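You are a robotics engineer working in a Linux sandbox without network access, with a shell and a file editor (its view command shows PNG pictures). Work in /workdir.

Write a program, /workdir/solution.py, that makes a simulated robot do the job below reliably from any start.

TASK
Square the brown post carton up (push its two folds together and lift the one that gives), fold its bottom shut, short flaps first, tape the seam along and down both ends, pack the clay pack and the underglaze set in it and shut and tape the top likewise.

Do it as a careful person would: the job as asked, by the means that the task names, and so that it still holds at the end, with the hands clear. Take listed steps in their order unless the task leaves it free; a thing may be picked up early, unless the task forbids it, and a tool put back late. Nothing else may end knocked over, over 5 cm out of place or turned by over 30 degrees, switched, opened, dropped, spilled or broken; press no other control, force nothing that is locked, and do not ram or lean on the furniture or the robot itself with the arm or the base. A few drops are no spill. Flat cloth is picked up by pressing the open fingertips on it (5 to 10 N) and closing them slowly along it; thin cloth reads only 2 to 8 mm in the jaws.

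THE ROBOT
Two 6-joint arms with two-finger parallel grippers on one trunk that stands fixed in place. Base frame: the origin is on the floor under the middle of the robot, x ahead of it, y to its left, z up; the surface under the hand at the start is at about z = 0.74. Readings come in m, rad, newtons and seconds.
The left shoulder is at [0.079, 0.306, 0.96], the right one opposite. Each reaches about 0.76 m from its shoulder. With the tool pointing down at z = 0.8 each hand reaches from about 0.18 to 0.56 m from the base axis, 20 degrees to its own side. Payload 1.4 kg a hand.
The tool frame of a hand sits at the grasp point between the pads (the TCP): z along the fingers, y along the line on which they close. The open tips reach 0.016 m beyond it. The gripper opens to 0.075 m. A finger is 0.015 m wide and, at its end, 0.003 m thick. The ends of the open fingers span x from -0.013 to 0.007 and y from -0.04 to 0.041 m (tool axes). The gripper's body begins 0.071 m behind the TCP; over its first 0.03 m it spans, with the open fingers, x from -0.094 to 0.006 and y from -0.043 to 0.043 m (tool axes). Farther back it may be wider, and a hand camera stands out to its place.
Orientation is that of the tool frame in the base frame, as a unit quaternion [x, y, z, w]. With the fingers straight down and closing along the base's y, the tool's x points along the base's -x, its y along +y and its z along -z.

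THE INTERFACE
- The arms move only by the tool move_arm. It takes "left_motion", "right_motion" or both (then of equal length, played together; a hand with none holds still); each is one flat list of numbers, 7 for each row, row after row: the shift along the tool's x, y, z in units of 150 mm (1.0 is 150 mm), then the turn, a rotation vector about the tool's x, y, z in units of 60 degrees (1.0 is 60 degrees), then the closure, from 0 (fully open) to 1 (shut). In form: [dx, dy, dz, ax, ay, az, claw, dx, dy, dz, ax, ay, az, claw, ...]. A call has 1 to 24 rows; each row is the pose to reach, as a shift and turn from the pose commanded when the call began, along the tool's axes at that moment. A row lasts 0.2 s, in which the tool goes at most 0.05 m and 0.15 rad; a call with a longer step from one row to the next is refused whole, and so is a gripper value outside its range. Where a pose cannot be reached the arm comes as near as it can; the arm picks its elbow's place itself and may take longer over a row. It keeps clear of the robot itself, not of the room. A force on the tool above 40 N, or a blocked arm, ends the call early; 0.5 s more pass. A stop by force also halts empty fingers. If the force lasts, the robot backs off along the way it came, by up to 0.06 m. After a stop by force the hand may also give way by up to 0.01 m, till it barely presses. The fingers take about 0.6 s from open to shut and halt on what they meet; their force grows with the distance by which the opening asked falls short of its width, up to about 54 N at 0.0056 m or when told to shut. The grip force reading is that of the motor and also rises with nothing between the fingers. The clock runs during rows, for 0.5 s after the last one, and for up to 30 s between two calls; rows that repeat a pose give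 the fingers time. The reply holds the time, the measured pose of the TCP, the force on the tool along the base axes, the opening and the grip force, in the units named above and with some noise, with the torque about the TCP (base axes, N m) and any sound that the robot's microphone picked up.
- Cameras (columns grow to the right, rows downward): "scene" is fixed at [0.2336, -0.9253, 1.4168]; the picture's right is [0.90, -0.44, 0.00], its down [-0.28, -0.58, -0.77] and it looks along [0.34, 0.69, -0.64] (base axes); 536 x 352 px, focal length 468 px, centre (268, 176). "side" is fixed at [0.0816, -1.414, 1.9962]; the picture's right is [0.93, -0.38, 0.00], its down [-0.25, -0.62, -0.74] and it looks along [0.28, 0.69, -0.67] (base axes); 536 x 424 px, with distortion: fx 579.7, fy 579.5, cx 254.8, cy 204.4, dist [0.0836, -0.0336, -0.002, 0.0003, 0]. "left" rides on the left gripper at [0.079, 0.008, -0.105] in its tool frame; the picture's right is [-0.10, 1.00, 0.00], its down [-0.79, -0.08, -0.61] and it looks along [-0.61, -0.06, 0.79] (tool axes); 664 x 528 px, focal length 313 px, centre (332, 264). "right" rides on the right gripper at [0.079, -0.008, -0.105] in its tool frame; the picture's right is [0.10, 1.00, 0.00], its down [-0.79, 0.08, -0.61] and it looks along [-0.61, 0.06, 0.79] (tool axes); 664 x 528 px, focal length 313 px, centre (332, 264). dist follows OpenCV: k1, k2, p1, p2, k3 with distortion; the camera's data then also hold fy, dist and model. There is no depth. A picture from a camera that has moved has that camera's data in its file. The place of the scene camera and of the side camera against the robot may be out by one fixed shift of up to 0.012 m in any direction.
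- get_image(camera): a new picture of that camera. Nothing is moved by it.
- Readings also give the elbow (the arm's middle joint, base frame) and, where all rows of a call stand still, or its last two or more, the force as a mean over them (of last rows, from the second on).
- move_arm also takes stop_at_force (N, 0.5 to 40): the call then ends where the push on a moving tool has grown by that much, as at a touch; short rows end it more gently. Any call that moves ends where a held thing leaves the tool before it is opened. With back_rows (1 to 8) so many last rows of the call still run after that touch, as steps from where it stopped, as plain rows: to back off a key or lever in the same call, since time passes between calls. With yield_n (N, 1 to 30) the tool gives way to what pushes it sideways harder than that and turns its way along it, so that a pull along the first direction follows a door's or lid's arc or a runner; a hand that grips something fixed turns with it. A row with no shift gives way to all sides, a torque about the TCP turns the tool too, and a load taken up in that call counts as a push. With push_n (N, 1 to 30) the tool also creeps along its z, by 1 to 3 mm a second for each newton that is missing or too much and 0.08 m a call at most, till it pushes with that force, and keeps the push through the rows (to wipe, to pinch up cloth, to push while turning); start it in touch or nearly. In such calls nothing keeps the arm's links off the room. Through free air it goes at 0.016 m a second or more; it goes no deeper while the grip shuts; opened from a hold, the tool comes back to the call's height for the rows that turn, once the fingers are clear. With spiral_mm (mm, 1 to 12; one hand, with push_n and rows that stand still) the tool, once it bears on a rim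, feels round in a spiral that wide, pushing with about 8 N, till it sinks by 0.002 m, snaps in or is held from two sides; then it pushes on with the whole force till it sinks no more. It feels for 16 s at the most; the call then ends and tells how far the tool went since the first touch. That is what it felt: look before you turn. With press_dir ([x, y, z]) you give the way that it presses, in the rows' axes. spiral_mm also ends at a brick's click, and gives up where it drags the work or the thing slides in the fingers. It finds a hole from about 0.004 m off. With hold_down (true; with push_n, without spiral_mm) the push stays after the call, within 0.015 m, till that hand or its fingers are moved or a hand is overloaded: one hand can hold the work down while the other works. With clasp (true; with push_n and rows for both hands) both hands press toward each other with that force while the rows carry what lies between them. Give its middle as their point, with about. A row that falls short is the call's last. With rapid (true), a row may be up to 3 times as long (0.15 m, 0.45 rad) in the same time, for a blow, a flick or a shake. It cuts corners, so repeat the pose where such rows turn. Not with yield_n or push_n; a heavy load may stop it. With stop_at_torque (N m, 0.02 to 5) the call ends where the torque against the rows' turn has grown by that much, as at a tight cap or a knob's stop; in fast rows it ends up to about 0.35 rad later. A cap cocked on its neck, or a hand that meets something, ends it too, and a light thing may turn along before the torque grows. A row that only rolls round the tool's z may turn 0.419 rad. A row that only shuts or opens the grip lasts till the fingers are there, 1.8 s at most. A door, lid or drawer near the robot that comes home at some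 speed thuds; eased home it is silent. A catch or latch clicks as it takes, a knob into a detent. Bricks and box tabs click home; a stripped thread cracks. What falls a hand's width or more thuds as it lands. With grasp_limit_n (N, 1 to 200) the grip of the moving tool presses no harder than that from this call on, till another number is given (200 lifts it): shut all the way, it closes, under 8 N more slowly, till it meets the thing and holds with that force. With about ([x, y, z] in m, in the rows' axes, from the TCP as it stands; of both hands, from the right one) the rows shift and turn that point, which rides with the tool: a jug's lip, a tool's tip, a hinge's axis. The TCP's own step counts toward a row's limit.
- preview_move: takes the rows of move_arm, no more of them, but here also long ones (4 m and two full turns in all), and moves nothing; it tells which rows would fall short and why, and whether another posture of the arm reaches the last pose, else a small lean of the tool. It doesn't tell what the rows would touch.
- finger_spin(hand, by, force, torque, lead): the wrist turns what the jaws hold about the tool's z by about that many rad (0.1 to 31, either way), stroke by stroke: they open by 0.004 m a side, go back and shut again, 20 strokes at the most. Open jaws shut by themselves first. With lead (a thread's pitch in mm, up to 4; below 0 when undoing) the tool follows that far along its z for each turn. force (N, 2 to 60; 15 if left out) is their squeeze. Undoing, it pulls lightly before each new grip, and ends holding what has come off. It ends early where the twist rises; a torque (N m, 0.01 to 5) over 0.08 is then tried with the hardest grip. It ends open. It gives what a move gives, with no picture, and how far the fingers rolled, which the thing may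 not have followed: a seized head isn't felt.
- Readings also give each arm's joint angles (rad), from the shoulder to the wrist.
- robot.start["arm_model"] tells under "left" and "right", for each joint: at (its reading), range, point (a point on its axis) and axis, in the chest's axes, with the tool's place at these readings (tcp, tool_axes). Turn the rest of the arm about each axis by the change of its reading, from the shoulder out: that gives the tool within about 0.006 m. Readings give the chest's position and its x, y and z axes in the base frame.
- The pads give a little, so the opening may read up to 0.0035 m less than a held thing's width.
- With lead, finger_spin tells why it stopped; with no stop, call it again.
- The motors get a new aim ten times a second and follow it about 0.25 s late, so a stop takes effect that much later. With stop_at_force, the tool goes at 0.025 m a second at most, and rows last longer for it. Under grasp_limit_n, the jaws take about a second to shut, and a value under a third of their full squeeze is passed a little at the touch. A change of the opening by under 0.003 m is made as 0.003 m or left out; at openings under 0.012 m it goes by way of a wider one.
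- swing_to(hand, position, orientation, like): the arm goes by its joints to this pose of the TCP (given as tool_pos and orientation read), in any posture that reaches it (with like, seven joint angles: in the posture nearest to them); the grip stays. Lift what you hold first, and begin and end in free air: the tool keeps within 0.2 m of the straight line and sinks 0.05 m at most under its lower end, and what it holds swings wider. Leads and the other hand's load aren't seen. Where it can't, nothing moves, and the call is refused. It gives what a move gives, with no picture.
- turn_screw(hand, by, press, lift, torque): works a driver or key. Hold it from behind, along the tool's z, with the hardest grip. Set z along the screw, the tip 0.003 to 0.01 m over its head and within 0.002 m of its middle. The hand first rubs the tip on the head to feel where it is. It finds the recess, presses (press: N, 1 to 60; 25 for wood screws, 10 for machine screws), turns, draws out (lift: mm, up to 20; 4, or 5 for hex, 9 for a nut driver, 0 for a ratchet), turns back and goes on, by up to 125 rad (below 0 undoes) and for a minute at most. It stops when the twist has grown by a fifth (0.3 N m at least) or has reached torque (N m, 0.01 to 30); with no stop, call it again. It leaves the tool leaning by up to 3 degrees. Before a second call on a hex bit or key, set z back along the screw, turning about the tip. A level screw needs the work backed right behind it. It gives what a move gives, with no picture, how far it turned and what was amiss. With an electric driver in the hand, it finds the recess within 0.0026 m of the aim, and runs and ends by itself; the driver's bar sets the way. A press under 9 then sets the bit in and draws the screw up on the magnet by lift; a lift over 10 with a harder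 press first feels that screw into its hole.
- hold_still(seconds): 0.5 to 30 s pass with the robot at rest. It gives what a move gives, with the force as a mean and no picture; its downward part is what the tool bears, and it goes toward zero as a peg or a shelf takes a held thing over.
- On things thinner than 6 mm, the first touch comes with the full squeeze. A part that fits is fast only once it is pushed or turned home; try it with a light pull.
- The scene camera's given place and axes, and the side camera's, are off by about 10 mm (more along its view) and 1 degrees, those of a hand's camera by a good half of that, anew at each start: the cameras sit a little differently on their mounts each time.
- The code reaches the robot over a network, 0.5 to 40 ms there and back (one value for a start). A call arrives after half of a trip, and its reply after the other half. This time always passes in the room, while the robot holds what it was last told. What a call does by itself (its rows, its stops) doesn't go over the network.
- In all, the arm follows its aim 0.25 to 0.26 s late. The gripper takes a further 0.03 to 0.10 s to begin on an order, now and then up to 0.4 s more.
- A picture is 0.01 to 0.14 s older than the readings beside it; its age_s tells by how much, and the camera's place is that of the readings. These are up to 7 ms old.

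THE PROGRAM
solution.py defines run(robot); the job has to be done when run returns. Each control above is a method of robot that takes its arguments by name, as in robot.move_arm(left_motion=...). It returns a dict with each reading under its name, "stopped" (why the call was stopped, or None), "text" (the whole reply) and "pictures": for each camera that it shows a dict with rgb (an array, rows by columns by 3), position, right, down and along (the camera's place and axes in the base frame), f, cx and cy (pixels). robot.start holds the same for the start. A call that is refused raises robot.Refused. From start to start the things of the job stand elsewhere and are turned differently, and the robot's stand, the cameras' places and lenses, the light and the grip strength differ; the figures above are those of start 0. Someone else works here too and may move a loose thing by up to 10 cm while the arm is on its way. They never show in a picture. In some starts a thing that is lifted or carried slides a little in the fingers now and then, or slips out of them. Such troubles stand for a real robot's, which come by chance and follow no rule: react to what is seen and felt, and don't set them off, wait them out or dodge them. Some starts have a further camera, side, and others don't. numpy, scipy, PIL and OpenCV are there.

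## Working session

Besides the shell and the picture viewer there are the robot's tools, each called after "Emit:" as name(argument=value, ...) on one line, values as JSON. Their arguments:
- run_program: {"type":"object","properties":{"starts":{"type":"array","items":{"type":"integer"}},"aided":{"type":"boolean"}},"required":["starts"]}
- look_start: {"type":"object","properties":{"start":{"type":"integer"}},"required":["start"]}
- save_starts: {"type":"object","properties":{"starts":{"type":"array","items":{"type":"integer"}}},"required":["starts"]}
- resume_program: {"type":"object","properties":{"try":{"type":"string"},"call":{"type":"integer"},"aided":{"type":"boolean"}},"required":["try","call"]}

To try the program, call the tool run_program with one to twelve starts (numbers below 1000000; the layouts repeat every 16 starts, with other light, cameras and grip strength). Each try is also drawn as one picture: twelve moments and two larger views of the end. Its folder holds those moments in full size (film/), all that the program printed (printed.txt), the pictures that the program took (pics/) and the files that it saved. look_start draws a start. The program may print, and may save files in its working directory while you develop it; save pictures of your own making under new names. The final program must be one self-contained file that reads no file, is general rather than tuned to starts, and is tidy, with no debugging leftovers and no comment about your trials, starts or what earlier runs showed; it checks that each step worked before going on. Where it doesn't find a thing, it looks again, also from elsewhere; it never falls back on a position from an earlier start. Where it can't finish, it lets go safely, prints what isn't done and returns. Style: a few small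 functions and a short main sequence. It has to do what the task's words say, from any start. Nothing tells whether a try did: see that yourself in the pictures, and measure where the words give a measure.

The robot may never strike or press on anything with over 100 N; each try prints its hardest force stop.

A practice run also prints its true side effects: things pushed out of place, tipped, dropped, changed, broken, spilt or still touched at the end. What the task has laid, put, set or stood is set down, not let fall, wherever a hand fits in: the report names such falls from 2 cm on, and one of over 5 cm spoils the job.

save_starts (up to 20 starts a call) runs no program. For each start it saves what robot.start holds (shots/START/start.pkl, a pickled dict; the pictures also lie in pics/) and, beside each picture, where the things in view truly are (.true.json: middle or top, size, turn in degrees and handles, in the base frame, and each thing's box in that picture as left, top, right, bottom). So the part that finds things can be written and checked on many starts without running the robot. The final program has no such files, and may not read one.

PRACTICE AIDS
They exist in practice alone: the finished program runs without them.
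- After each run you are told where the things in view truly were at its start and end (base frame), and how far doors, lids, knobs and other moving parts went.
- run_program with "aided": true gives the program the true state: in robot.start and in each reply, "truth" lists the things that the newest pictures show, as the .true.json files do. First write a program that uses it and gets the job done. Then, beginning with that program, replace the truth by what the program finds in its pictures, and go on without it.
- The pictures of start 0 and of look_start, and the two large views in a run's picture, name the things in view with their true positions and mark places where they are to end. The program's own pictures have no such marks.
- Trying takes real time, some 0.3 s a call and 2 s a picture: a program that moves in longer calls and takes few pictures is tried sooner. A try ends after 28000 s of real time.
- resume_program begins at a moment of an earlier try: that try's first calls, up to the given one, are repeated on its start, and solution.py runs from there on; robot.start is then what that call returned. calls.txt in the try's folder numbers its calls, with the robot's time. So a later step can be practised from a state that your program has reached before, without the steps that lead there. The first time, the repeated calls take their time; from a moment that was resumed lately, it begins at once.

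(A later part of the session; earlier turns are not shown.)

View /workdir/v/a.png

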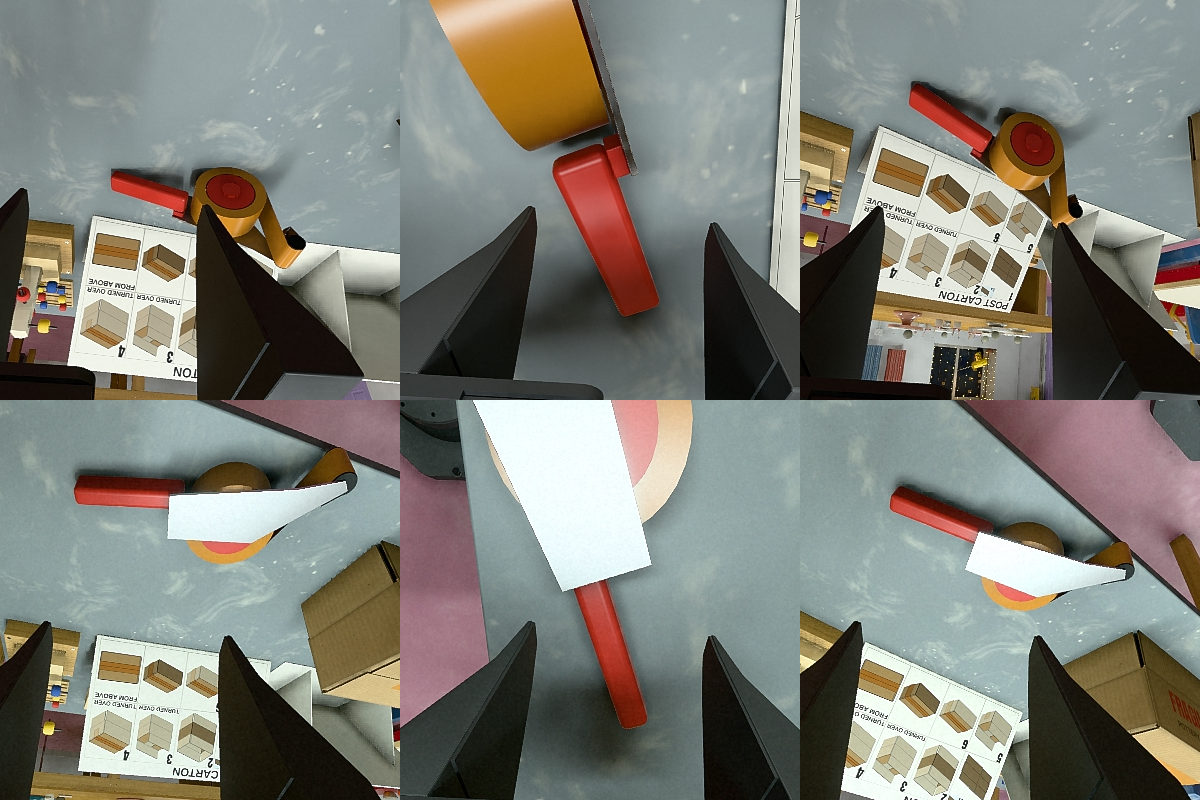

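```bash
cd /workdir/src; wc -l p[0-9]_*.py; cat p1_core.py p2_cal.py
```

```text
  289 p1_core.py
  134 p2_cal.py
  243 p3_vision.py
   77 p4_find.py
  136 p5_hands.py
   93 p6_square.py
  154 p7_fold.py
  128 p8_tape.py
   76 p9_pack.py
 1330 total
"""Square up, shut, pack and tape a post carton with two soft arms and their hand cameras.

Places are in the base frame with heights counted from the table top. On the carton, u runs
along the seam to the robot's right and v runs away from the robot.
"""
from contextlib import suppress
from itertools import combinations

import cv2
import numpy as np
from scipy.optimize import least_squares
from scipy.spatial.transform import Rotation

X, Y, Z = np.eye(3)
rad, norm, inv = np.radians, np.linalg.norm, np.linalg.inv


class Trouble(Exception):
    """Something did not go as planned."""


# ---------------------------------------------------------------- geometry

def unit(v):
    return np.asarray(v, float) / norm(v, axis=-1, keepdims=True)


def rot(v):
    return cv2.Rodrigues(np.asarray(v, float))[0]


def pose(p, R=np.eye(3)):
    T = np.eye(4)
    T[:3, :3], T[:3, 3] = R, p
    return T


def screw(x):
    """The pose for a shift and a rotation vector."""
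    return pose(x[:3], rot(x[3:6]))


def between(A, B):
    """The shift and the rotation vector that lead from A to B, in A's axes."""
    D = inv(A) @ B
    return np.r_[D[:3, 3], Rotation.from_matrix(D[:3, :3]).as_rotvec()]


def put(T, points):
    return points @ T[:3, :3].T + T[:3, 3]


def moved(T, shift):
    return pose(shift) @ T


def level(p, yaw):
    return pose(p, rot(yaw * Z))


def heading(T):
    return np.arctan2(T[1, 0], T[0, 0])


def blend(A, B, part):
    """The pose part of the way from A to B."""
    return A @ screw(between(A, B) * part)


def wrap(angle, period=2 * np.pi):
    return (angle + period / 2) % period - period / 2


def tip(p, along, x):
    """The tool pose with the fingertips at p, pointing along a direction."""
    z = unit(along)
    y = unit(np.cross(z, x))
    return pose(p - 0.016 * z, np.column_stack([np.cross(y, z), y, z]))


# ---------------------------------------------------------------- arms

LOW = np.array([-2.52, -1.47, 0.48, -1.47, 0.10, -1.99])
HIGH = np.array([2.95, 1.99, 2.99, 1.47, 3.04, 1.99])
UPPER, FORE, ELBOW_BEND = 0.264, 0.2523, 0.2402
STIFFNESS = np.array([80, 80, 80, 10, 10, 10.0])
FLEX = np.array([0.0012, 0.0012, 0.0012, 0.008, 0.010, 0.012])
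FRICTION = np.array([0.0035, 0.0105, 0.0075, 0.0045, 0.0055, 0.0045])
HAND_WEIGHT, HAND_MIDDLE = np.array([0, 22, 8, 7, 8, 10.0]), np.array([-0.032, 0, -0.096])
TIPS = 0.016 * Z


class Arm:
    """One arm. `read` and `sent` are motor angles; `q` and `T` are the true angles and tool pose."""

    def __init__(self, bot, name, side):
        self.bot, self.name, self.side = bot, name, side
        self.claw, self.load, self.holds = 0.0, (0.0, TIPS), None
        self.set_errors(np.zeros(18))
        self.update(bot.robot.start)
        self.sent = self.read
        picture = bot.robot.start["pictures"][name]
        axes = np.column_stack([picture[k] for k in ("right", "down", "along")])
        self.mount = inv(self.place(self.read)) @ pose(picture["position"] - 0.74 * Z, axes)

    def set_errors(self, x):
        """Take the zero errors of the joints, and the errors of the shoulder's and camera's place."""
        self.zero, self.skew = x[:6], screw(x[12:])
        self.low, self.high = LOW + np.maximum(self.zero, 0), HIGH + np.minimum(self.zero, 0)
        self.base = moved(screw(x[6:12]), [0.06, -0.3 * self.side, 0.22])

    def update(self, reply):
        self.read = np.delete(reply[self.name + "_joint angles"], 2)
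        self.width = reply[self.name + "_width"]

    @property
    def q(self):
        return self.read + self.bend(self.read)

    @property
    def T(self):
        return self.place(self.q)

    def chain(self, q):
        """The tool pose seen from the shoulder, and the Jacobian."""
        turn, aside, roll = self.side * np.array([q[0], np.pi / 2 - q[4], q[5]])
        out, n = np.array([[np.cos(turn), np.sin(turn), 0], [-np.sin(turn), np.cos(turn), 0]])
        upper, fore, hand = (np.sin(t) * out + np.cos(t) * Z for t in np.cumsum(q[1:4]) - [0, ELBOW_BEND, 0])
        joints = np.cumsum([0 * Z, 0.02 * out, UPPER * upper, FORE * fore, 0.074 * hand, 0 * Z], 0)
        z, x0 = np.cos(aside) * hand + np.sin(aside) * n, np.cross(n, hand)
        x = np.cos(roll) * x0 + np.sin(roll) * np.cross(z, x0)
        p = joints[-1] + 0.1663 * z + 0.044 * x
        axes = np.array([self.side * Z, n, n, n, self.side * x0, self.side * z])
        return pose(p, np.column_stack([x, np.cross(z, x), z])), np.c_[np.cross(axes, p - joints), axes].T

    def place(self, q):
        return self.base @ self.chain(q)[0]

    def camera(self, read):
        return self.place(read + self.bend(read)) @ self.mount @ self.skew

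    def angles(self, T):
        """The joint angles for a tool pose, whether or not they are in range."""
        x, _, z, p = (inv(self.base) @ T)[:3].T
        wrist = p - 0.1663 * z - 0.044 * x
        out = unit(wrist * [1, 1, 0])
        n, pitch = np.cross(Z, out), np.arctan2(-z[2], z @ out)
        hand = np.cos(pitch) * out - np.sin(pitch) * Z
        w, x0 = wrist - 0.074 * hand - 0.02 * out, np.cross(n, hand)
        elbow = np.arccos(np.clip((w @ w - UPPER**2 - FORE**2) / (2 * UPPER * FORE), -1, 1))
        lift = np.arctan2(w @ out, w[2]) - np.arctan2(FORE * np.sin(elbow), UPPER + FORE * np.cos(elbow))
        turn, aside = np.arctan2(out[1], out[0]), np.arcsin(z @ n)
        roll = np.arctan2(np.cross(x0, x) @ z, x0 @ x)
        return np.array([self.side * turn, lift, elbow + ELBOW_BEND, pitch + np.pi / 2 - lift - elbow - ELBOW_BEND,
                         np.pi / 2 - self.side * aside, self.side * roll])

    def margin(self, T):
        """How far the pose is from the end of a joint; below zero it is out of reach."""
        q = self.angles(T)
        return min(*(q - self.low), *(self.high - q))

    def reach(self, T):
        """Joint angles that put the fingertips where T has them, leaning as little as need be."""
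        if self.margin(T) >= 0:
            return self.angles(T)
        miss = lambda q: between(T @ pose(TIPS), self.place(q) @ pose(TIPS)) * np.repeat([1, 0.02], 3)
        return least_squares(miss, np.clip(self.angles(T), self.low + 1e-3, self.high - 1e-3), bounds=(self.low, self.high)).x

    def torque(self, q, force, at):
        """The joint torques that give a force at a point of the tool."""
        T, J = self.chain(q)
        return J.T @ np.r_[force, np.cross(T[:3, :3] @ at, force)]

    def bend(self, q):
        """True less read joint angles."""
        weight, middle = self.load
        return self.zero + FLEX * (HAND_WEIGHT * self.torque(q, -Z, HAND_MIDDLE) + self.torque(q, -weight * Z, middle))

    def order(self, q, force=0 * Z, at=TIPS):
        """The motor angles that hold the soft arm at q while it pushes with a force."""
        weight, middle = self.load
        return (q - self.bend(q) + self.torque(q, weight * Z, middle) / STIFFNESS
                + self.torque(q, force, at) * (1 / STIFFNESS + FLEX))

    def lead(self, qs, force=0 * Z, at=TIPS):
        """Motor angles that draw the arm through qs against the friction in its joints."""
        drag, orders = np.zeros(6), []
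        for before, q in zip([self.q, *qs], qs):
            drag = np.clip(drag + 4 * (q - before), -FRICTION, FRICTION)
            orders.append(self.order(q, force, at) + drag)
        return orders

    def short_of(self, T):
        return norm(put(T, TIPS) - put(self.T, TIPS))

    def spring(self, T):
        """The force that holds the fingertips back from where T has them."""
        J = np.array([self.torque(self.q, e, TIPS) for e in (X, Y, Z)])
        return np.linalg.solve(J / STIFFNESS @ J.T, put(T, TIPS) - put(self.T, TIPS))

    def move(self, *poses, force=0 * Z, **how):
        self.bot.move({self: poses}, {self: force}, **how)

    def grip(self, claw, limit=200):
        self.claw = claw
        self.bot.send({self: [self.sent] * 6}, grasp_limit_n=limit)

    def regain(self):
        """After a call that was cut short, tell the motors anew to stay where they are."""
        self.sent = np.clip(self.order(self.q), LOW, HIGH)
        T = moved(self.chain(self.sent)[0], [0.06, -0.3 * self.side, 0.96])
        self.bot.call("swing_to", hand=self.name, position=T[:3, 3].tolist(),
                      orientation=Rotation.from_matrix(T[:3, :3]).as_quat().tolist(),
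                      like=np.insert(self.sent, 2, 0).tolist())


def pieces(A, B, step, turn):
    d = between(A, B)
    return int(max(norm(d[:3]) / step, norm(d[3:]) / turn)) + 1


class Bot:
    """Both arms."""

    def __init__(self, robot):
        self.robot = robot
        self.arms = self.left, self.right = Arm(self, "left", -1), Arm(self, "right", 1)

    def call(self, tool, **args):
        try:
            reply = getattr(self.robot, tool)(**args)
        except self.robot.Refused as refusal:
            raise Trouble(str(refusal)) from refusal
        for arm in self.arms:
            arm.update(reply)
        return reply

    def wait(self, seconds):
        self.call("hold_still", seconds=seconds)

    def send(self, orders, **options):
        """Play motor angles, given for each arm in equal numbers."""
        arms = list(orders)
        rows = [np.array([arm.sent for arm in arms])]
        for goal in np.clip(np.stack(list(orders.values()), 1), LOW - 0.04, HIGH + 0.04):
            n = max(pieces(arm.place(a), arm.place(b), 0.047, 0.14) for arm, a, b in zip(arms, rows[-1], goal))
            rows += list(np.linspace(rows[-1], goal, n + 1)[1:])
        for i in range(1, len(rows), 24):
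            part, motions = np.array(rows[i:i + 24]), {}
            for arm, qs in zip(arms, part.swapaxes(0, 1)):
                steps = [between(arm.place(arm.sent), arm.place(q)) / np.repeat([0.15, rad(60)], 3) for q in qs]
                motions[arm.name + "_motion"] = np.c_[steps, np.full(len(qs), arm.claw)].ravel().tolist()
            reply = self.call("move_arm", **motions, **options)
            for arm, q in zip(arms, part[-1]):
                arm.sent = q
            if reply["stopped"] or "out of reach" in reply["text"]:
                for arm in self.arms:
                    arm.regain()
                raise Trouble(reply["stopped"] or "a hand could not get there")

    def move(self, ways, forces=None, at=TIPS, step=0.04):
        """Take each arm in straight lines through its poses, pushing with its force."""
        qs, now = {arm: [] for arm in ways}, [arm.T for arm in ways]
        for goals in zip(*ways.values()):
            n = max(pieces(A, B, step, min(0.12, 6 * step)) for A, B in zip(now, goals))
            for arm, A, B in zip(ways, now, goals):
                qs[arm] += [arm.reach(blend(A, B, k / n)) for k in range(1, n + 1)]
            now = goals
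        self.send({arm: arm.lead(qs[arm], (forces or {}).get(arm, 0 * Z), at) for arm in ways})

    def swing(self, goals):
        """Take each arm by its joints through free air to its angles."""
        n = int(max(abs(q - arm.q).max() for arm, q in goals.items()) / 0.1) + 1
        ease = np.minimum(np.arange(1, n + 2) / n, 1)[:, None]
        self.send({arm: arm.lead(arm.q + ease * (q - arm.q)) for arm, q in goals.items()})

    def settle(self, goals, step=0.04):
        """Move to poses and then work off what friction leaves of the way."""
        self.move({arm: [T] for arm, T in goals.items()}, step=step)
        for _ in range(3):
            orders = {}
            for arm, T in goals.items():
                q = arm.reach(T)
                if arm.short_of(arm.place(q)) > 0.001:
                    lag, miss = arm.sent - arm.order(arm.q), q - arm.q
                    fresh = np.clip(4 * miss, -FRICTION, FRICTION)
                    orders[arm] = [arm.order(q) + np.where((lag - fresh) * np.sign(miss) > 0, lag, fresh)]
            if orders:
                self.send(orders)


# ---------------------------------------------------------------- cameras

HOME = rad([20, -1, 82, 78, 69, -20])
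SURVEY = rad([[36, -26, 102, 70, 86, -41], [42, -26, 138, 29, 100, -39], [12, 22, 80, 72, 60, -89],
              [7, 32, 66, 70, 49, -2], [-4, 28, 97, 48, 34, 82], [-43, 5, 137, 50, 29, 43],
              [-41, 13, 73, 78, 72, -8], [-9, -17, 92, 80, 108, -77], [30, -7, 139, 41, 148, -97],
              [28, 36, 74, 76, 122, -70], [26, 5, 80, 76, 105, 0], [20, -1, 82, 78, 69, -20]])
FINGERS = np.array([(220, 212), (264, 212), (264, 420), (305, 420), (305, 368), (395, 362), (388, 195), (432, 195),
                    (478, 262), (570, 322), (622, 400), (550, 490), (550, 528), (130, 528), (130, 478), (55, 400),
                    (82, 348), (188, 262)])

GREY, WHITE = (0, 360, 0, 0.17, 0.55), (0, 360, 0, 0.2, 1.18)
CARD, RED = (18, 28, 0.32, 1, 0.08), (348, 24, 0.35, 1, 0.15)
GREEN, PURPLE = (118, 60, 0.14, 1, 0.08), (255, 48, 0.18, 1, 0.1)


class View:
    """A picture from a hand camera."""

    def __init__(self, arm):
        picture = arm.bot.robot.get_image(camera=arm.name)["pictures"][arm.name]
        self.arm, self.read, self.rgb = arm, arm.read, picture["rgb"]
        self.C = arm.camera(arm.read)
        self.f, self.centre = picture["f"], np.array([picture["cx"], picture["cy"]]) - 0.5
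        free = cv2.fillPoly(np.ones(self.rgb.shape[:2], np.uint8), [FINGERS if arm.claw == 0 else cv2.convexHull(FINGERS)], 0)
        self.free = free[:, ::-arm.side].copy()
        r, g, b = np.log(cv2.GaussianBlur(self.rgb.astype(np.float32), (0, 0), 0.7) + 25).transpose(2, 0, 1)
        self.tone = np.dstack([r - b, 2 * g - r - b, 0.2 * (r + g + b)])

    def project(self, points):
        p = (points - self.C[:3, 3]) @ self.C[:3, :3]
        return p[..., :2] / np.maximum(p[..., 2:], 0.01) * self.f + self.centre

    def mask(self, colour):
        """Where the picture has a colour, given by its hue and saturation against the table's grey."""
        balanced = cv2.blur(self.rgb, (3, 3)) / self.arm.grey
        hue, strength, light = cv2.split(cv2.cvtColor(balanced.astype(np.float32), cv2.COLOR_RGB2HSV))
        first, span, weakest, strongest, darkest = colour
        found = ((hue - first) % 360 <= span) & (strength >= weakest) & (strength <= strongest) & (light > darkest)
        return cv2.medianBlur(found.astype(np.uint8), 3)


def features(view):
    """Rays and descriptors of the picture's features."""
    points, looks = cv2.SIFT_create(1500, contrastThreshold=0.03).detectAndCompute(view.rgb, view.free)
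    xy = (np.array([p.pt for p in points]) - 0.25 - view.centre) / view.f
    return np.c_[xy, np.ones(len(xy))], np.sqrt(looks / looks.sum(1, keepdims=True))


def matches(views):
    """Rows of the numbers of two views from one camera, and of two rays that show the same point."""
    found, rows = [features(view) for view in views], [np.zeros((0, 8))]
    for a, b in combinations(range(len(views)), 2):
        if views[a].arm is views[b].arm:
            unlike = 1 - found[a][1] @ found[b][1].T
            best, second = np.partition(unlike, 1)[:, :2].T
            clear = best < 0.6 * second
            p, q = found[a][0][clear], found[b][0][unlike.argmin(1)[clear]]
            if len(p) >= 15:
                _, agree = cv2.findEssentialMat(p[:, :2], q[:, :2], np.eye(3), cv2.USAC_MAGSAC, 0.999, 0.003)
                if agree is not None and agree.sum() >= 15:
                    k = np.flatnonzero(agree)[::agree.sum() // 50 + 1]
                    rows.append(np.c_[np.tile([a, b], (len(k), 1)), unit(p[k]), unit(q[k])])
    return np.vstack(rows)


def solve(misses, x, weights, widths, tight=np.ones_like):
    """Least squares that keeps x small and heeds a miss the less the farther it lies beyond each step's width."""
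    y = misses(x)
    J = np.array([(misses(x + 1e-4 * e) - y) / 1e-4 for e in np.eye(len(x))]).T
    for width in widths:
        r, k = misses(x), tight(x)
        w = weights / (1 + (r / width)**2)
        x = x - np.linalg.solve(J.T @ (w[:, None] * J) + np.diag(k), J.T @ (w * r) + k * x)
    return x


class Calibration:
    """The arms' errors, fitted so that rays to the same point meet and that things lie flat on the table."""
    SPREAD = np.repeat([0.012, 0.05, 0.05, 0.05, 0.05, 0.05, 0.02, 0.008, 0.005, 0.01], [1] * 6 + [3] * 4)
    PLAY, SLIDE = np.repeat([0.0005, 0.0018], 3), np.array([0.02, 0.02, 0, 0, 0, 0.1])

    def __init__(self, bot, views):
        self.bot, self.views, self.pairs, self.x = bot, views, matches(views), np.zeros(36 + 6 * len(views))
        for width, self.loose in (20, 5), (6, 5), (2, 5), (1, 3), (0.5, 1.5), (0.5, 0.7):
            self.x = solve(self.gaps, self.x, 0.5 / width**2, [width] * 5, self.tight)
        if (abs(self.gaps(self.x)) < 1).sum() < max(300, 0.6 * len(self.pairs)):
            raise Trouble("the pictures do not agree with the arms' readings")

    def tight(self, x):
        """How firmly each part of x is held to zero. A view that strays far from the readings is let go."""
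        k, plays = np.ones_like(x), slice(36, len(self.x))
        k[plays] = np.repeat(1 / (self.loose**2 + 0.7 * (x[plays].reshape(-1, 6)**2).mean(1)), 6)
        return k

    def gaps(self, x):
        """Place arms and cameras by x; give by how many pixels the rays miss each other."""
        for arm, errors in zip(self.bot.arms, x[:36].reshape(2, 18)):
            arm.set_errors(errors * self.SPREAD)
        for view, play in zip(self.views, x[36:].reshape(-1, 6)):
            view.C = view.arm.camera(view.read) @ screw(play * self.PLAY)
        A, B = np.array([view.C for view in self.views])[self.pairs[:, :2].T.astype(int)]
        p, q = (A[:, :3, :3] @ self.pairs[:, 2:5, None])[..., 0], (B[:, :3, :3] @ self.pairs[:, 5:, None])[..., 0]
        m, n = np.cross((A - B)[:, :3, 3], p), np.cross((A - B)[:, :3, 3], q)
        return (m * q).sum(1) / np.sqrt((m * m + n * n).sum(1)) * self.views[0].f

    def refine(self, things, marks, widths):
        """Take in the marks of things, and slide the things over the table to match."""
        def poses(x):
            return {thing: thing.changed(np.r_[slide * self.SLIDE, 0 * thing.joints])[0]
                    for thing, slide in zip(things, x[len(self.x):].reshape(-1, 6))}

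        def misses(x):
            gaps, T = self.gaps(x[:len(self.x)]), poses(x)
            return np.concatenate([gaps, *(mark.misses(T[mark.thing], mark.thing.joints) for mark in marks)])

        weights = np.concatenate([np.full(len(self.pairs), 2.0), *(0.1 * mark.weights for mark in marks)])
        widths = [np.where(np.arange(len(weights)) < len(self.pairs), 0.5, width) for width in widths]
        x = solve(misses, np.r_[self.x, np.zeros(6 * len(things))], weights, widths, self.tight)
        misses(x)
        for thing, T in poses(x).items():
            thing.T = T
        self.x = x[:len(self.x)]


def survey(bot):
    """Look at the table from many postures."""
    views = []
    for q in SURVEY:
        bot.swing({arm: q for arm in bot.arms})
        views += [View(arm) for arm in bot.arms]
    return views
```

```bash
cd /workdir/src; cat p3_vision.py p4_find.py
```

```text
# ---------------------------------------------------------------- fitting shapes to pictures

GRID = np.stack(np.meshgrid(np.arange(0.15, 0.85, 0.004), np.arange(-0.9, 0.6, 0.004), [0], indexing="ij"), -1)[:, :, 0]


def sample(image, at, mode=cv2.INTER_LINEAR):
    return cv2.remap(image, at.astype(np.float32), None, mode)


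def share(views, masks, points):
    """For each point, the share of the pictures that have it in their mask."""
    hits = seen = 0.0
    for view, mask in zip(views, masks):
        at = view.project(points)
        hits, seen = hits + sample(mask & view.free, at, cv2.INTER_NEAREST), seen + sample(view.free, at, cv2.INTER_NEAREST)
    return hits / np.maximum(seen, min(len(views), 2))


def block(low, high):
    """The six faces of a box."""
    corners = np.array([[(low, high)[i >> k & 1][k] for k in range(3)] for i in range(8)], float)
    return corners[[[0, 2, 3, 1], [4, 5, 7, 6], [0, 1, 5, 4], [2, 6, 7, 3], [0, 4, 6, 2], [1, 3, 7, 5]]]


def sides(faces):
    return np.stack([faces, np.roll(faces, -1, 1)], 2).reshape(-1, 2, 3)


def hidden(points, faces, eye):
    """Which points lie behind one of the faces."""
    a, b = faces[:, 1] - faces[:, 0], faces[:, 3] - faces[:, 0]
    M = inv(np.stack([a, b, np.cross(a, b)], 2))
    start, way = np.einsum("fij,fj->fi", M, eye - faces[:, 0]), np.einsum("fij,pj->pfi", M, points - eye)
    t = -start[:, 2] / (way[..., 2] + 1e-12)
    inside = (abs(start[:, :2] + t[..., None] * way[..., :2] - 0.5) < 0.5).all(2)
    return (inside & (t > 0) & (t < 1 - 0.002 / norm(points - eye, axis=1)[:, None])).any(1)


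def nearest_edges(view, points, along, reach):
    """Where the picture has an edge across from each point, its normal, its weight, and whether it is in view."""
    at = view.project(points)
    way = unit(view.project(points + 0.01 * along) - at + 1e-9)
    normal, s = way[:, ::-1] * [1, -1], np.arange(-reach - 1.5, reach + 2)
    line = at[:, None] + s[:, None] * normal[:, None]
    step = norm(np.diff(sum(sample(view.tone, line + k * way[:, None]) for k in (-2, 0, 2)) / 3, axis=1), axis=2)
    a, b, c, s = step[:, :-2], step[:, 1:-1], step[:, 2:], s[2:-1] - 0.5
    peak = (b >= a) & (b >= c)
    best = np.arange(len(at)), (peak * np.minimum(b, 0.12) * np.exp(-(s / reach)**2)).argmax(1)
    shift = (s + np.clip(0.5 * (a - c) / np.minimum(a - 2 * b + c, -1e-6), -0.5, 0.5))[best]
    in_view = sample(view.free, line, cv2.INTER_NEAREST).min(1)
    return at + shift[:, None] * normal, normal, in_view * (peak * np.clip(b / 0.04 - 0.25, 0, 1))[best], in_view


class Marks:
    """Points on a thing's edges, each paired with the nearest edge in the pictures."""

    def __init__(self, thing, views, T, joints, reach):
        ends, faces = put(T, thing.edges(joints)), put(T, thing.faces(joints))
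        counts = np.maximum(norm(ends[:, 1] - ends[:, 0], axis=1) / 0.006, 1).astype(int)
        self.thing, self.views, self.edge = thing, views, np.repeat(np.arange(len(counts)), counts)
        self.part = np.concatenate([(np.arange(n) + 0.5) / n for n in counts])[:, None]
        points, along = self.points(T, joints), (ends[:, 1] - ends[:, 0])[self.edge]
        self.shown = [~hidden(points, faces, view.C[:3, 3]) for view in views]
        self.at, self.normals, self.weights, self.in_view = map(np.concatenate, zip(*(
            nearest_edges(view, points[k], along[k], reach) for view, k in zip(views, self.shown))))

    def points(self, T, joints):
        a, b = put(T, self.thing.edges(joints))[self.edge].swapaxes(0, 1)
        return a + self.part * (b - a)

    def misses(self, T, joints):
        points = self.points(T, joints)
        at = np.vstack([view.project(points[k]) for view, k in zip(self.views, self.shown)])
        return ((at - self.at) * self.normals).sum(1)


class Thing:
    """A thing with a pose T, the angles of its joints, and a body of four-sided faces."""
    joints, least_fill, least_sharp = np.zeros(0), 0.4, 0.35

    @property
    def middle(self):
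        return put(self.T, self.faces(self.joints)).mean((0, 1))

    def edges(self, joints):
        return sides(self.faces(joints))

    def changed(self, x):
        """The pose and the joints after a shift, a turn about the middle and a change of the joints."""
        return pose(self.T[:3, 3] + x[:3], rot(x[3:6]) @ self.T[:3, :3]), self.joints + x[6:]

    def mask(self, view):
        return cv2.morphologyEx(view.mask(self.colour), cv2.MORPH_CLOSE, np.ones((9, 9)))

    def cover(self, x, views, masks):
        """How many pixels of the silhouettes have the thing's colour, and how many there are."""
        T, joints = self.changed(x)
        faces, hits, area = put(T, self.faces(joints)), 0, 1
        for view, (mask, free) in zip(views, masks):
            inside = np.zeros_like(mask)
            for face in ((view.project(faces) - 1) / 3 * 16).astype(np.int32):
                cv2.fillConvexPoly(inside, face, 1, shift=4)
            hits, area = hits + cv2.countNonZero(inside & mask), area + cv2.countNonZero(inside & free)
        return hits, area

    def overlap(self, views, masks, spread):
        """The change that lays the silhouettes best on the thing's colour."""
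        def score(x):
            hits, area = self.cover(x, views, masks)
            return hits - 0.6 * self.least_fill * area - 3 * norm(x / (spread + 1e-9))**2

        rng, x = np.random.default_rng(0), 0 * spread
        best = score(x)
        for size in np.geomspace(1, 0.02, 200 * np.count_nonzero(spread)):
            trial = x + size * spread * rng.normal(size=len(x)) * (rng.random(len(x)) < 0.5)
            if (better := score(trial)) > best:
                x, best = trial, better
        return x

    def snap(self, views, start, spread):
        """The change that lays the edges best on those of the pictures, and the share that then fit."""
        def misses(x):
            return marks.misses(*self.changed(start + x * spread))

        x = 0 * start
        for reach in (8, 5, 3, 2):
            marks = Marks(self, views, *self.changed(start + x * spread), reach)
            x = solve(misses, x, 0.1 * marks.weights, [reach / 4] * 4)
        return start + x * spread, marks.weights @ (abs(misses(x)) < 1.5) / (marks.in_view.sum() + 20)

    def fit(self, views, spread=(0.02, 0.02, 0, 0, 0, 0.3)):
        """Fit the thing to the pictures near where it is thought to be; tell whether it is there."""
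        spread = np.pad(spread, (0, 6 + len(self.joints) - len(spread)))
        few, fits = views[::len(views) // 12 | 1], []
        masks = [((self.mask(view) & view.free)[1::3, 1::3], view.free[1::3, 1::3]) for view in few]
        for start in 0 * spread, self.overlap(few, masks, spread):
            x, sharp = self.snap(views, start, spread / 3)
            fits.append((np.divide(*self.cover(x, few, masks)), sharp, x))
        self.filled, self.sharp, x = max(fits, key=lambda fit: fit[0] + fit[1])
        if self.filled < self.least_fill or self.sharp < self.least_sharp:
            return False
        self.T, self.joints = self.changed(x)
        return True

    def seek(self, views, table):
        """Put the thing where the pictures show most of its colour on the table."""
        votes = share(views, [self.mask(view) for view in views], GRID + self.middle * Z) * table
        votes = cv2.GaussianBlur(votes, (0, 0), self.radius / 0.004)
        self.T = moved(self.T, GRID.reshape(-1, 3)[votes.argmax()] - self.middle * [1, 1, 0])


class Pack(Thing):
    radius, squeeze = 0.02, 25

    def __init__(self, name, size, colour, weight):
        self.name, self.size, self.colour, self.weight, self.width = name, np.array(size), colour, weight, size[1]
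        self.T = pose(size[2] / 2 * Z)

    def faces(self, joints):
        return block(-self.size / 2, self.size / 2)

    def mask(self, view):
        mask = cv2.morphologyEx(view.mask(self.colour), cv2.MORPH_OPEN, np.ones((3, 3)))
        label = view.mask(WHITE) & cv2.dilate(mask, np.ones((25, 25)))
        mask = cv2.morphologyEx(mask | label, cv2.MORPH_CLOSE, np.ones((19, 19)))
        for patch in cv2.findContours(mask, cv2.RETR_EXTERNAL, cv2.CHAIN_APPROX_SIMPLE)[0]:
            cv2.fillConvexPoly(mask, cv2.convexHull(patch), 1)
        return mask

    def grasps(self, *tilts):
        """Tool poses across the pack, in its frame, that lean so many degrees toward the camera."""
        return [level(0 * Z, turn) @ tip([shift, 0, self.size[2] / 2 - 0.024], rot(-rad(tilt) * Y) @ -Z, -X)
                for turn in (0, np.pi) for tilt in tilts for shift in (0, -0.015, 0.015)]


class Gun(Thing):
    """The tape gun's red handle and hub: x runs from the handle to the roller, z along the axle."""
    name, colour, radius, weight, width, squeeze = "tape gun", RED, 0.04, 4.1, 0.022, 200
    AXLE, ROLLER = np.array([0.035, 0.0085, 0]), np.array([0.1415, -0.0505, 0])
    HANDLE = block([-0.155, -0.027, -0.015], [-0.032, -0.006, 0.015])
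    RING = np.array([rot(turn * Z) @ X for turn in rad(np.arange(0, 360, 18))])

    def __init__(self):
        self.T = pose(0.029 * Z)

    def faces(self, joints):
        return np.vstack([self.HANDLE, (self.AXLE + 0.037 * self.RING + 0.027 * Z).reshape(4, 5, 3).swapaxes(0, 1)])

    def edges(self, joints):
        rims = np.array([0.037 * self.RING + 0.027 * Z, 0.0545 * self.RING + 0.025 * Z])
        return np.vstack([sides(self.HANDLE), sides(self.AXLE + rims)])


class Carton(Thing):
    """The carton: x along the seam, y along the tube, z across it.

    Its joints are the angle between two walls, the four bottom flaps (toward -y) and the four top flaps.
    Of each four, the first and third are the long ones.
    """
    name, colour, radius, least_fill, least_sharp = "carton", CARD, 0.08, 0.88, 0.25
    WALL, BOTTOM, TOP = 0, np.arange(1, 5), np.arange(5, 9)

    def __init__(self):
        self.T, self.joints = level(0.078 * Z, -np.pi / 2), np.r_[rad(2), np.zeros(8)]

    @property
    def frame(self):
        """The frame of u, v and up, on the table under the carton."""
        return level(self.T[:3, 3] * [1, 1, 0], wrap(heading(self.T) + np.pi / 2, np.pi) - np.pi / 2)

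    @property
    def lid(self):
        """The same axes, in the middle of the standing carton's upper face."""
        return level(put(self.T, 0.075 * np.cos(self.joints[0]) * X) + 0.0535 * Z, heading(self.frame))

    @property
    def top_up(self):
        return self.T[2, 1] > 0

    @property
    def upper(self):
        """The joints of the flaps that point up."""
        return self.TOP if self.top_up else self.BOTTOM

    def rested(self, T):
        """The pose let down onto the table."""
        return moved(T, -put(T, self.faces(self.joints))[..., 2].min() * Z)

    def faces(self, joints):
        slant = np.cos(joints[0]) * X + np.sin(joints[0]) * Z
        ways = np.array([X, slant, -X, -slant])[:, None]
        out = ways[..., ::-1] * [1, 0, -1]
        corners = np.cumsum([[-0.11, 0, -0.075], 0.22 * X, 0.15 * slant, -0.22 * X, -0.15 * slant], 0)
        lines = np.stack([corners[:-1], corners[1:]], 1) + 0.003 * out + 0.0015 * ways * [[-1], [1]]
        half = np.array([0.0505, 0.047, 0.0505, 0.047])[:, None, None] * Y
        faces = [np.hstack([lines - half, (lines + half)[:, ::-1]])]
        for end, angles in ((-1, joints[self.BOTTOM]), (1, joints[self.TOP])):
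            cos, sin = np.cos(angles)[:, None, None], np.sin(angles)[:, None, None]
            hinge = lines + end * half + 0.003 * (ways * [[1], [-1]] + (cos - 1) * out + sin * end * Y)
            faces.append(np.hstack([hinge, (hinge + 0.0762 * (cos * end * Y - sin * out))[:, ::-1]]))
        return np.vstack(faces)


def find_table(bot, views):
    """Learn the table's grey in each camera, and where its edges are."""
    for arm in bot.arms:
        spots = [(view, view.project(GRID[60:110:2, 60:280:2])) for view in views if view.arm is arm]
        colours = np.vstack([sample(view.rgb, at)[sample(view.free, at) > 0] for view, at in spots])
        arm.grey = np.median(colours[colours[:, 2] > 0.85 * colours[:, 0]], 0)
    top = (share(views, [view.mask(GREY) for view in views], GRID) > 0.6).astype(np.uint8)
    _, parts, sizes, _ = cv2.connectedComponentsWithStats(cv2.morphologyEx(top, cv2.MORPH_OPEN, np.ones((3, 3))))
    top = parts == 1 + sizes[1:, -1].argmax()
    bot.front = GRID[top.sum(1) > 50, 0, 0].min()
    near = GRID[..., 0] < bot.front + 0.4
    ys = GRID[0, (top & near).sum(0) > 40, 1]
    bot.left_edge = ys.max()
    bot.table = near & (GRID[..., 0] > bot.front) & (GRID[..., 1] > ys.min()) & (GRID[..., 1] < ys.max())


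def find(bot, thing, views, spread):
    thing.seek(views, bot.table)
    if not thing.fit(views, spread):
        raise Trouble(f"the {thing.name} was not found")


def tie_arms(bot, views, calibration):
    """Bring both arms to agree on where the things lie: first on the carton, which each finds for itself."""
    marks = []
    for arm in bot.arms:
        carton, own = Carton(), [view for view in views if view.arm is arm]
        find(bot, carton, own, [0.03, 0.03, 0.02, 0.03, 0.03, 0.8])
        marks.append(Marks(bot.carton, own, carton.T, carton.joints, 3))
    bot.carton.T = level([*carton.T[:2, 3], bot.carton.T[2, 3]], heading(carton.T))
    for widths in [100, 30], [10, 3, 1]:
        calibration.refine([bot.carton], marks, widths)
    for thing in bot.things[1:]:
        find(bot, thing, views, [0.03, 0.03, 0, 0, 0, 0.8])
    for reach in 5, 3:
        marks = [Marks(thing, views, thing.T, thing.joints, reach) for thing in bot.things]
        calibration.refine(bot.things, marks, [reach / 4] * 4)


def get_bearings(bot):
    bot.carton, bot.gun = Carton(), Gun()
    bot.packs = [Pack("clay pack", [0.1, 0.052, 0.034], GREEN, 3), Pack("underglaze set", [0.12, 0.045, 0.036], PURPLE, 1.5)]
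    bot.things = [bot.carton, bot.gun, *bot.packs]
    views = survey(bot)
    calibration = Calibration(bot, views)
    find_table(bot, views)
    tie_arms(bot, views, calibration)
    find_table(bot, views)
    bot.gun.home = bot.gun.T


def gaze(arm, target, eye=(0.28, 0.25, 0.31)):
    """The joint angles from which the hand's camera sees the target, from high up on its own side."""
    eye = np.array([eye[0], -arm.side * np.clip(eye[1] - arm.side * target[1], 0.15, 0.5), eye[2]])
    way = unit(target - eye)
    return arm.reach(tip(eye, way + 0.2 * unit(np.cross(way, np.cross(way, Z))), -Z))


def look(bot, thing, bends=(), guesses=()):
    """Find a thing anew with the cameras of the hands near it; bends tell how unsure its joints are."""
    thing.views, guesses = [], guesses or [thing.T]
    arms = [arm for arm in bot.arms if -arm.side * thing.middle[1] > -0.1 - 2 * thing.radius]
    for arm in arms:
        arm.claw = 0.0
    for eye in (0.28, 0.25, 0.31), (0.42, 0.3, 0.33), (0.24, 0.15, 0.36):
        bot.swing({arm: gaze(arm, thing.middle, eye) for arm in arms})
        thing.views += [View(arm) for arm in arms]
        for thing.T in guesses:
            if thing.fit(thing.views, [0.02, 0.02, 0, 0, 0, 0.3, *bends]):
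                return
        for thing.T in guesses:
            thing.seek(thing.views, bot.table)
            if thing.fit(thing.views, [0.03, 0.03, 0, 0, 0, 0.8, *bends]):
                return
    raise Trouble(f"the {thing.name} was not found")
```

```bash
cd /workdir/src; cat p5_hands.py p6_square.py
```

```text
# ---------------------------------------------------------------- handling

def poke(arm, p, pitch=rad(58)):
    """The tool pose with the fingertips at p, pointing down and away from the shoulder."""
    out = unit((p - arm.base[:3, 3]) * [1, 1, 0])
    return tip(p, np.cos(pitch) * out - np.sin(pitch) * Z, -Z)


def raised(T, height):
    return moved(T, max(height - put(T, TIPS)[2], 0) * Z)


def travel(bot, goals, height):
    """Take the hands up to a height, across, and down to their poses."""
    bot.move({arm: [raised(arm.T, height)] for arm in goals})
    bot.swing({arm: arm.reach(raised(T, height)) for arm, T in goals.items()})
    bot.move({arm: [T] for arm, T in goals.items()})


def lift_off(bot, arms, height=0.12):
    bot.move({arm: [moved(arm.T, height * Z)] for arm in arms})


def touch_down(bot, goals):
    """Lower the fingertips till they rest on what lies at their poses; give the poses where they do."""
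    bot.settle({arm: moved(T, 0.008 * Z) for arm, T in goals.items()}, step=0.02)
    bot.move({arm: [moved(T, -0.007 * Z)] for arm, T in goals.items()}, step=0.005)
    return {arm: moved(T, (put(arm.T, TIPS) - put(T, TIPS)) * Z) for arm, T in goals.items()}


def steer(bot, start, end, points, press):
    """Press fingertips on points of a thing and slide it over the table from one frame to another."""
    def poses(part):
        return {arm: poke(arm, put(blend(start, end, part), np.array(p))) for arm, p in points.items()}

    for arm in points:
        arm.claw = 1.0
    travel(bot, {arm: moved(T, 0.03 * Z) for arm, T in poses(0).items()}, max(p[2] for p in points.values()) + 0.1)
    touch_down(bot, poses(0))
    bot.move({arm: [T] for arm, T in poses(0).items()}, {arm: -press * Z for arm in points})
    for part in np.linspace(0.25, 1, 4):
        ways = {arm: [poses(part - 0.125)[arm], T] for arm, T in poses(part).items()}
        pulls = {arm: press * (0.4 * unit(put(b, TIPS) - put(a, TIPS)) - Z) for arm, (a, b) in ways.items()}
        bot.move(ways, pulls, step=0.012)
    lift_off(bot, points)


def clearance(T, other):
    """How far the open fingers stay from another pack."""
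    fingers = np.array([[x, y, 0] for x in (-0.015, 0.007) for y in (-0.043, 0.043)])
    return (abs(put(inv(other.T) @ T, fingers)) - other.size / 2)[:, :2].max(1).min()


def best_grasp(arm, pack, grasps):
    """The grasp that is in reach, upright and clear of the other pack."""
    other = next(p for p in arm.bot.packs if p is not pack)
    return max(grasps, key=lambda G: min(arm.margin(pack.T @ G), 0.05) * 4 - 0.3 * (1 + G[2, 2])
               - abs(put(G, TIPS)[0]) + 15 * min(clearance(pack.T @ G, other), 0.008))


def pick(arm, thing, grasp, twist=np.eye(4)):
    """Take a thing off the table; twist is how the closing jaws will turn it."""
    bot, arm.claw = arm.bot, 0.0
    travel(bot, {arm: moved(thing.T @ twist @ grasp, 0.1 * Z)}, 0.24)
    before = thing.T
    if not thing.fit([View(arm)]) or norm(between(before, thing.T) * [1, 1, 1, 0, 0, 0.1]) > 0.025:
        raise Trouble(f"the {thing.name} is no longer where it was")
    T = thing.T @ twist @ grasp
    bot.settle({arm: moved(T, 0.045 * Z)})
    bot.settle({arm: T}, step=0.015)
    if arm.short_of(T) > 0.008:
        raise Trouble(f"the fingers did not get round the {thing.name}")
    arm.grip(1.0, thing.squeeze)
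    if abs(arm.width - thing.width) > 0.007:
        arm.grip(0.0)
        raise Trouble(f"the {thing.name} is not in the fingers")
    thing.T = thing.T @ twist
    arm.holds, thing.hand = thing, inv(thing.T) @ arm.T
    thing.hand[1, 3] = grasp[1, 3]
    arm.load = thing.weight, inv(thing.hand)[:3, 3]
    arm.move(moved(arm.T, 0.05 * Z), step=0.02)


def set_down(arm, place, claw=0.0):
    """Lower the held thing to a pose and let go of it."""
    bot, thing = arm.bot, arm.holds
    T = place @ thing.hand
    bot.settle({arm: moved(T, 0.02 * Z)}, step=0.02)
    if arm.short_of(moved(T, 0.02 * Z)) > 0.012:
        raise Trouble(f"something is in the way of the {thing.name}")
    arm.load = 0.0, TIPS
    arm.move(moved(T, -0.004 * Z), step=0.006)
    arm.move(arm.T)
    arm.grip(claw)
    arm.holds, thing.T = None, place
    arm.move(moved(arm.T, 0.06 * Z), step=0.02)


def put_back(arm):
    thing = arm.holds
    travel(arm.bot, {arm: moved(thing.T @ thing.hand, 0.06 * Z)}, 0.24)
    set_down(arm, thing.T)
    lift_off(arm.bot, [arm])


def withdraw(bot):
    """Get both hands up and free, whatever they were doing; what they hold goes back to its place."""
    for arm in bot.arms[::-1]:
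        with suppress(Trouble):
            if arm.holds:
                arm.grip(1.0, arm.holds.squeeze)
            if arm.holds and arm.width > arm.holds.width - 0.008:
                arm.move(raised(moved(arm.T, 0.15 * Z), 0.27), step=0.025)
                put_back(arm)
        arm.holds, arm.load = None, (0.0, TIPS)
        with suppress(Trouble):
            arm.grip(min(arm.claw, 0.7))
            back = arm.T @ pose(-0.04 * Z)
            arm.move(raised(back, 0.1), raised(back, 0.29), step=0.025)


def until(bot, done, act, check, what, tries=4):
    """Act and check till it is done."""
    for _ in range(tries):
        if done():
            return
        try:
            act()
        except Trouble as trouble:
            print(f"{what}: {trouble}")
            withdraw(bot)
        check()
    if not done():
        raise Trouble(f"{what} did not work")


# ---------------------------------------------------------------- making room and squaring up

def flat_spot(bot):
    return level([max(0.47, bot.front + 0.15), max(bot.gun.T[1, 3] + 0.44, -0.025), 0], -np.pi / 2)


def berths(bot):
    """The two places at the table's left end where the packs wait."""
    x, y = max(bot.front + 0.07, 0.37), min(bot.left_edge - 0.05, 0.38)
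    return np.array([[x, y, 0], [x + 0.135, y, 0]])


def parked(bot, pack):
    return norm((berths(bot) - pack.T[:3, 3])[:, :2], axis=1).min() < 0.03


def park(bot, pack):
    """Move a pack to the table's left end; from out of reach, first draw it nearer."""
    arm, other = bot.left, next(p for p in bot.packs if p is not pack)
    grasp = best_grasp(arm, pack, pack.grasps(15, 25, 35, 45))
    if arm.margin(pack.T @ grasp) < -0.1:
        nearer = 0.11 * unit((arm.base[:3, 3] - pack.T[:3, 3]) * [1, 1, 0])
        return steer(bot, pack.T, moved(pack.T, nearer), {arm: pack.size * Z / 2}, 7)
    berth = max(berths(bot), key=lambda p: norm(p - other.T[:3, 3])) + pack.size * Z / 2
    place = max((level(berth, yaw) for yaw in (0, np.pi)), key=lambda P: arm.margin(P @ grasp))
    pick(arm, pack, grasp)
    travel(bot, {arm: moved(place @ pack.hand, 0.05 * Z)}, 0.07)
    set_down(arm, place)
    lift_off(bot, [arm])


def near(A, B, shift, turn):
    d = between(A, B)
    return norm(d[:3]) < shift and norm(d[3:]) < turn


def make_room(bot):
    """Put the packs aside and slide the flat carton to where both hands reach it."""
    carton, spot = bot.carton, flat_spot(bot)
    for pack in sorted(bot.packs, key=lambda p: -p.T[1, 3]):
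        until(bot, lambda: parked(bot, pack), lambda: park(bot, pack), lambda: look(bot, pack),
              f"moving the {pack.name} aside", 5)
    look(bot, carton)
    points = {bot.left: [-0.06, -0.02, 0.007], bot.right: [0.2, -0.02, 0.011]}
    until(bot, lambda: near(carton.frame, spot, 0.025, rad(7)), lambda: steer(bot, carton.frame, spot, points, 5),
          lambda: look(bot, carton), "sliding the carton into reach")


def lift_fold(bot, furthest, seconds):
    """Hold the left fold's layer down by its flap, lift the right fold and push it toward the left one."""
    left, right, F = bot.left, bot.right, bot.carton.frame

    def holder(v, z):
        return F @ tip([0.02, v, z], [0.1, 0.66, -0.75], -X)

    def lifter(u, z):
        return F @ tip([u, -0.025, z], [-0.55, 0.3, -0.75], -Y)

    def arc(angle):
        return lifter(0.11 + 0.13 * np.cos(angle) + 0.005 * np.sin(angle), 0.003 + 0.125 * np.sin(angle) - 0.01 * np.cos(angle))

    left.claw = right.claw = 1.0
    travel(bot, {left: holder(-0.14, 0.03), right: lifter(0.278, 0.03)}, 0.22)
    rest = touch_down(bot, {left: holder(-0.14, 0), right: lifter(0.278, 0)})
    zl, zr = (put(rest[arm], TIPS)[2] for arm in bot.arms)
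    for v in np.linspace(-0.138, -0.118, 5):
        bot.settle({left: holder(v, zl + 0.0045)})
    left.move(holder(-0.118, zl + 0.0015), force=-9 * Z)
    bot.settle({right: lifter(0.275, zr + 0.001)})
    right.move(lifter(0.245, zr + 0.001), step=0.005)
    way = [arc(angle) for angle in np.linspace(rad(10), furthest, 14)]
    right.move(*way, step=0.01)
    see(bot, 'over')
    bot.wait(seconds)
    right.move(*way[:4:-1], lifter(0.28, 0.12), step=0.02)
    left.move(holder(-0.125, 0.015), holder(-0.18, 0.06), step=0.015)
    bot.move({arm: [raised(arm.T, 0.24)] for arm in bot.arms})


def square_up(bot):
    """Open the carton into a tube. Folded card springs back, so it is bent well past square."""
    carton, furthest = bot.carton, rad(138)

    def bend():
        nonlocal furthest
        if carton.joints[carton.WALL] > rad(60):
            furthest = min(furthest + rad(89) - carton.joints[carton.WALL], rad(155))
        lift_fold(bot, furthest, 20)
        carton.joints[carton.WALL] = rad(85)

    until(bot, lambda: carton.joints[carton.WALL] > rad(86), bend, lambda: look(bot, carton, [0.6]), "squaring the carton up", 6)
```

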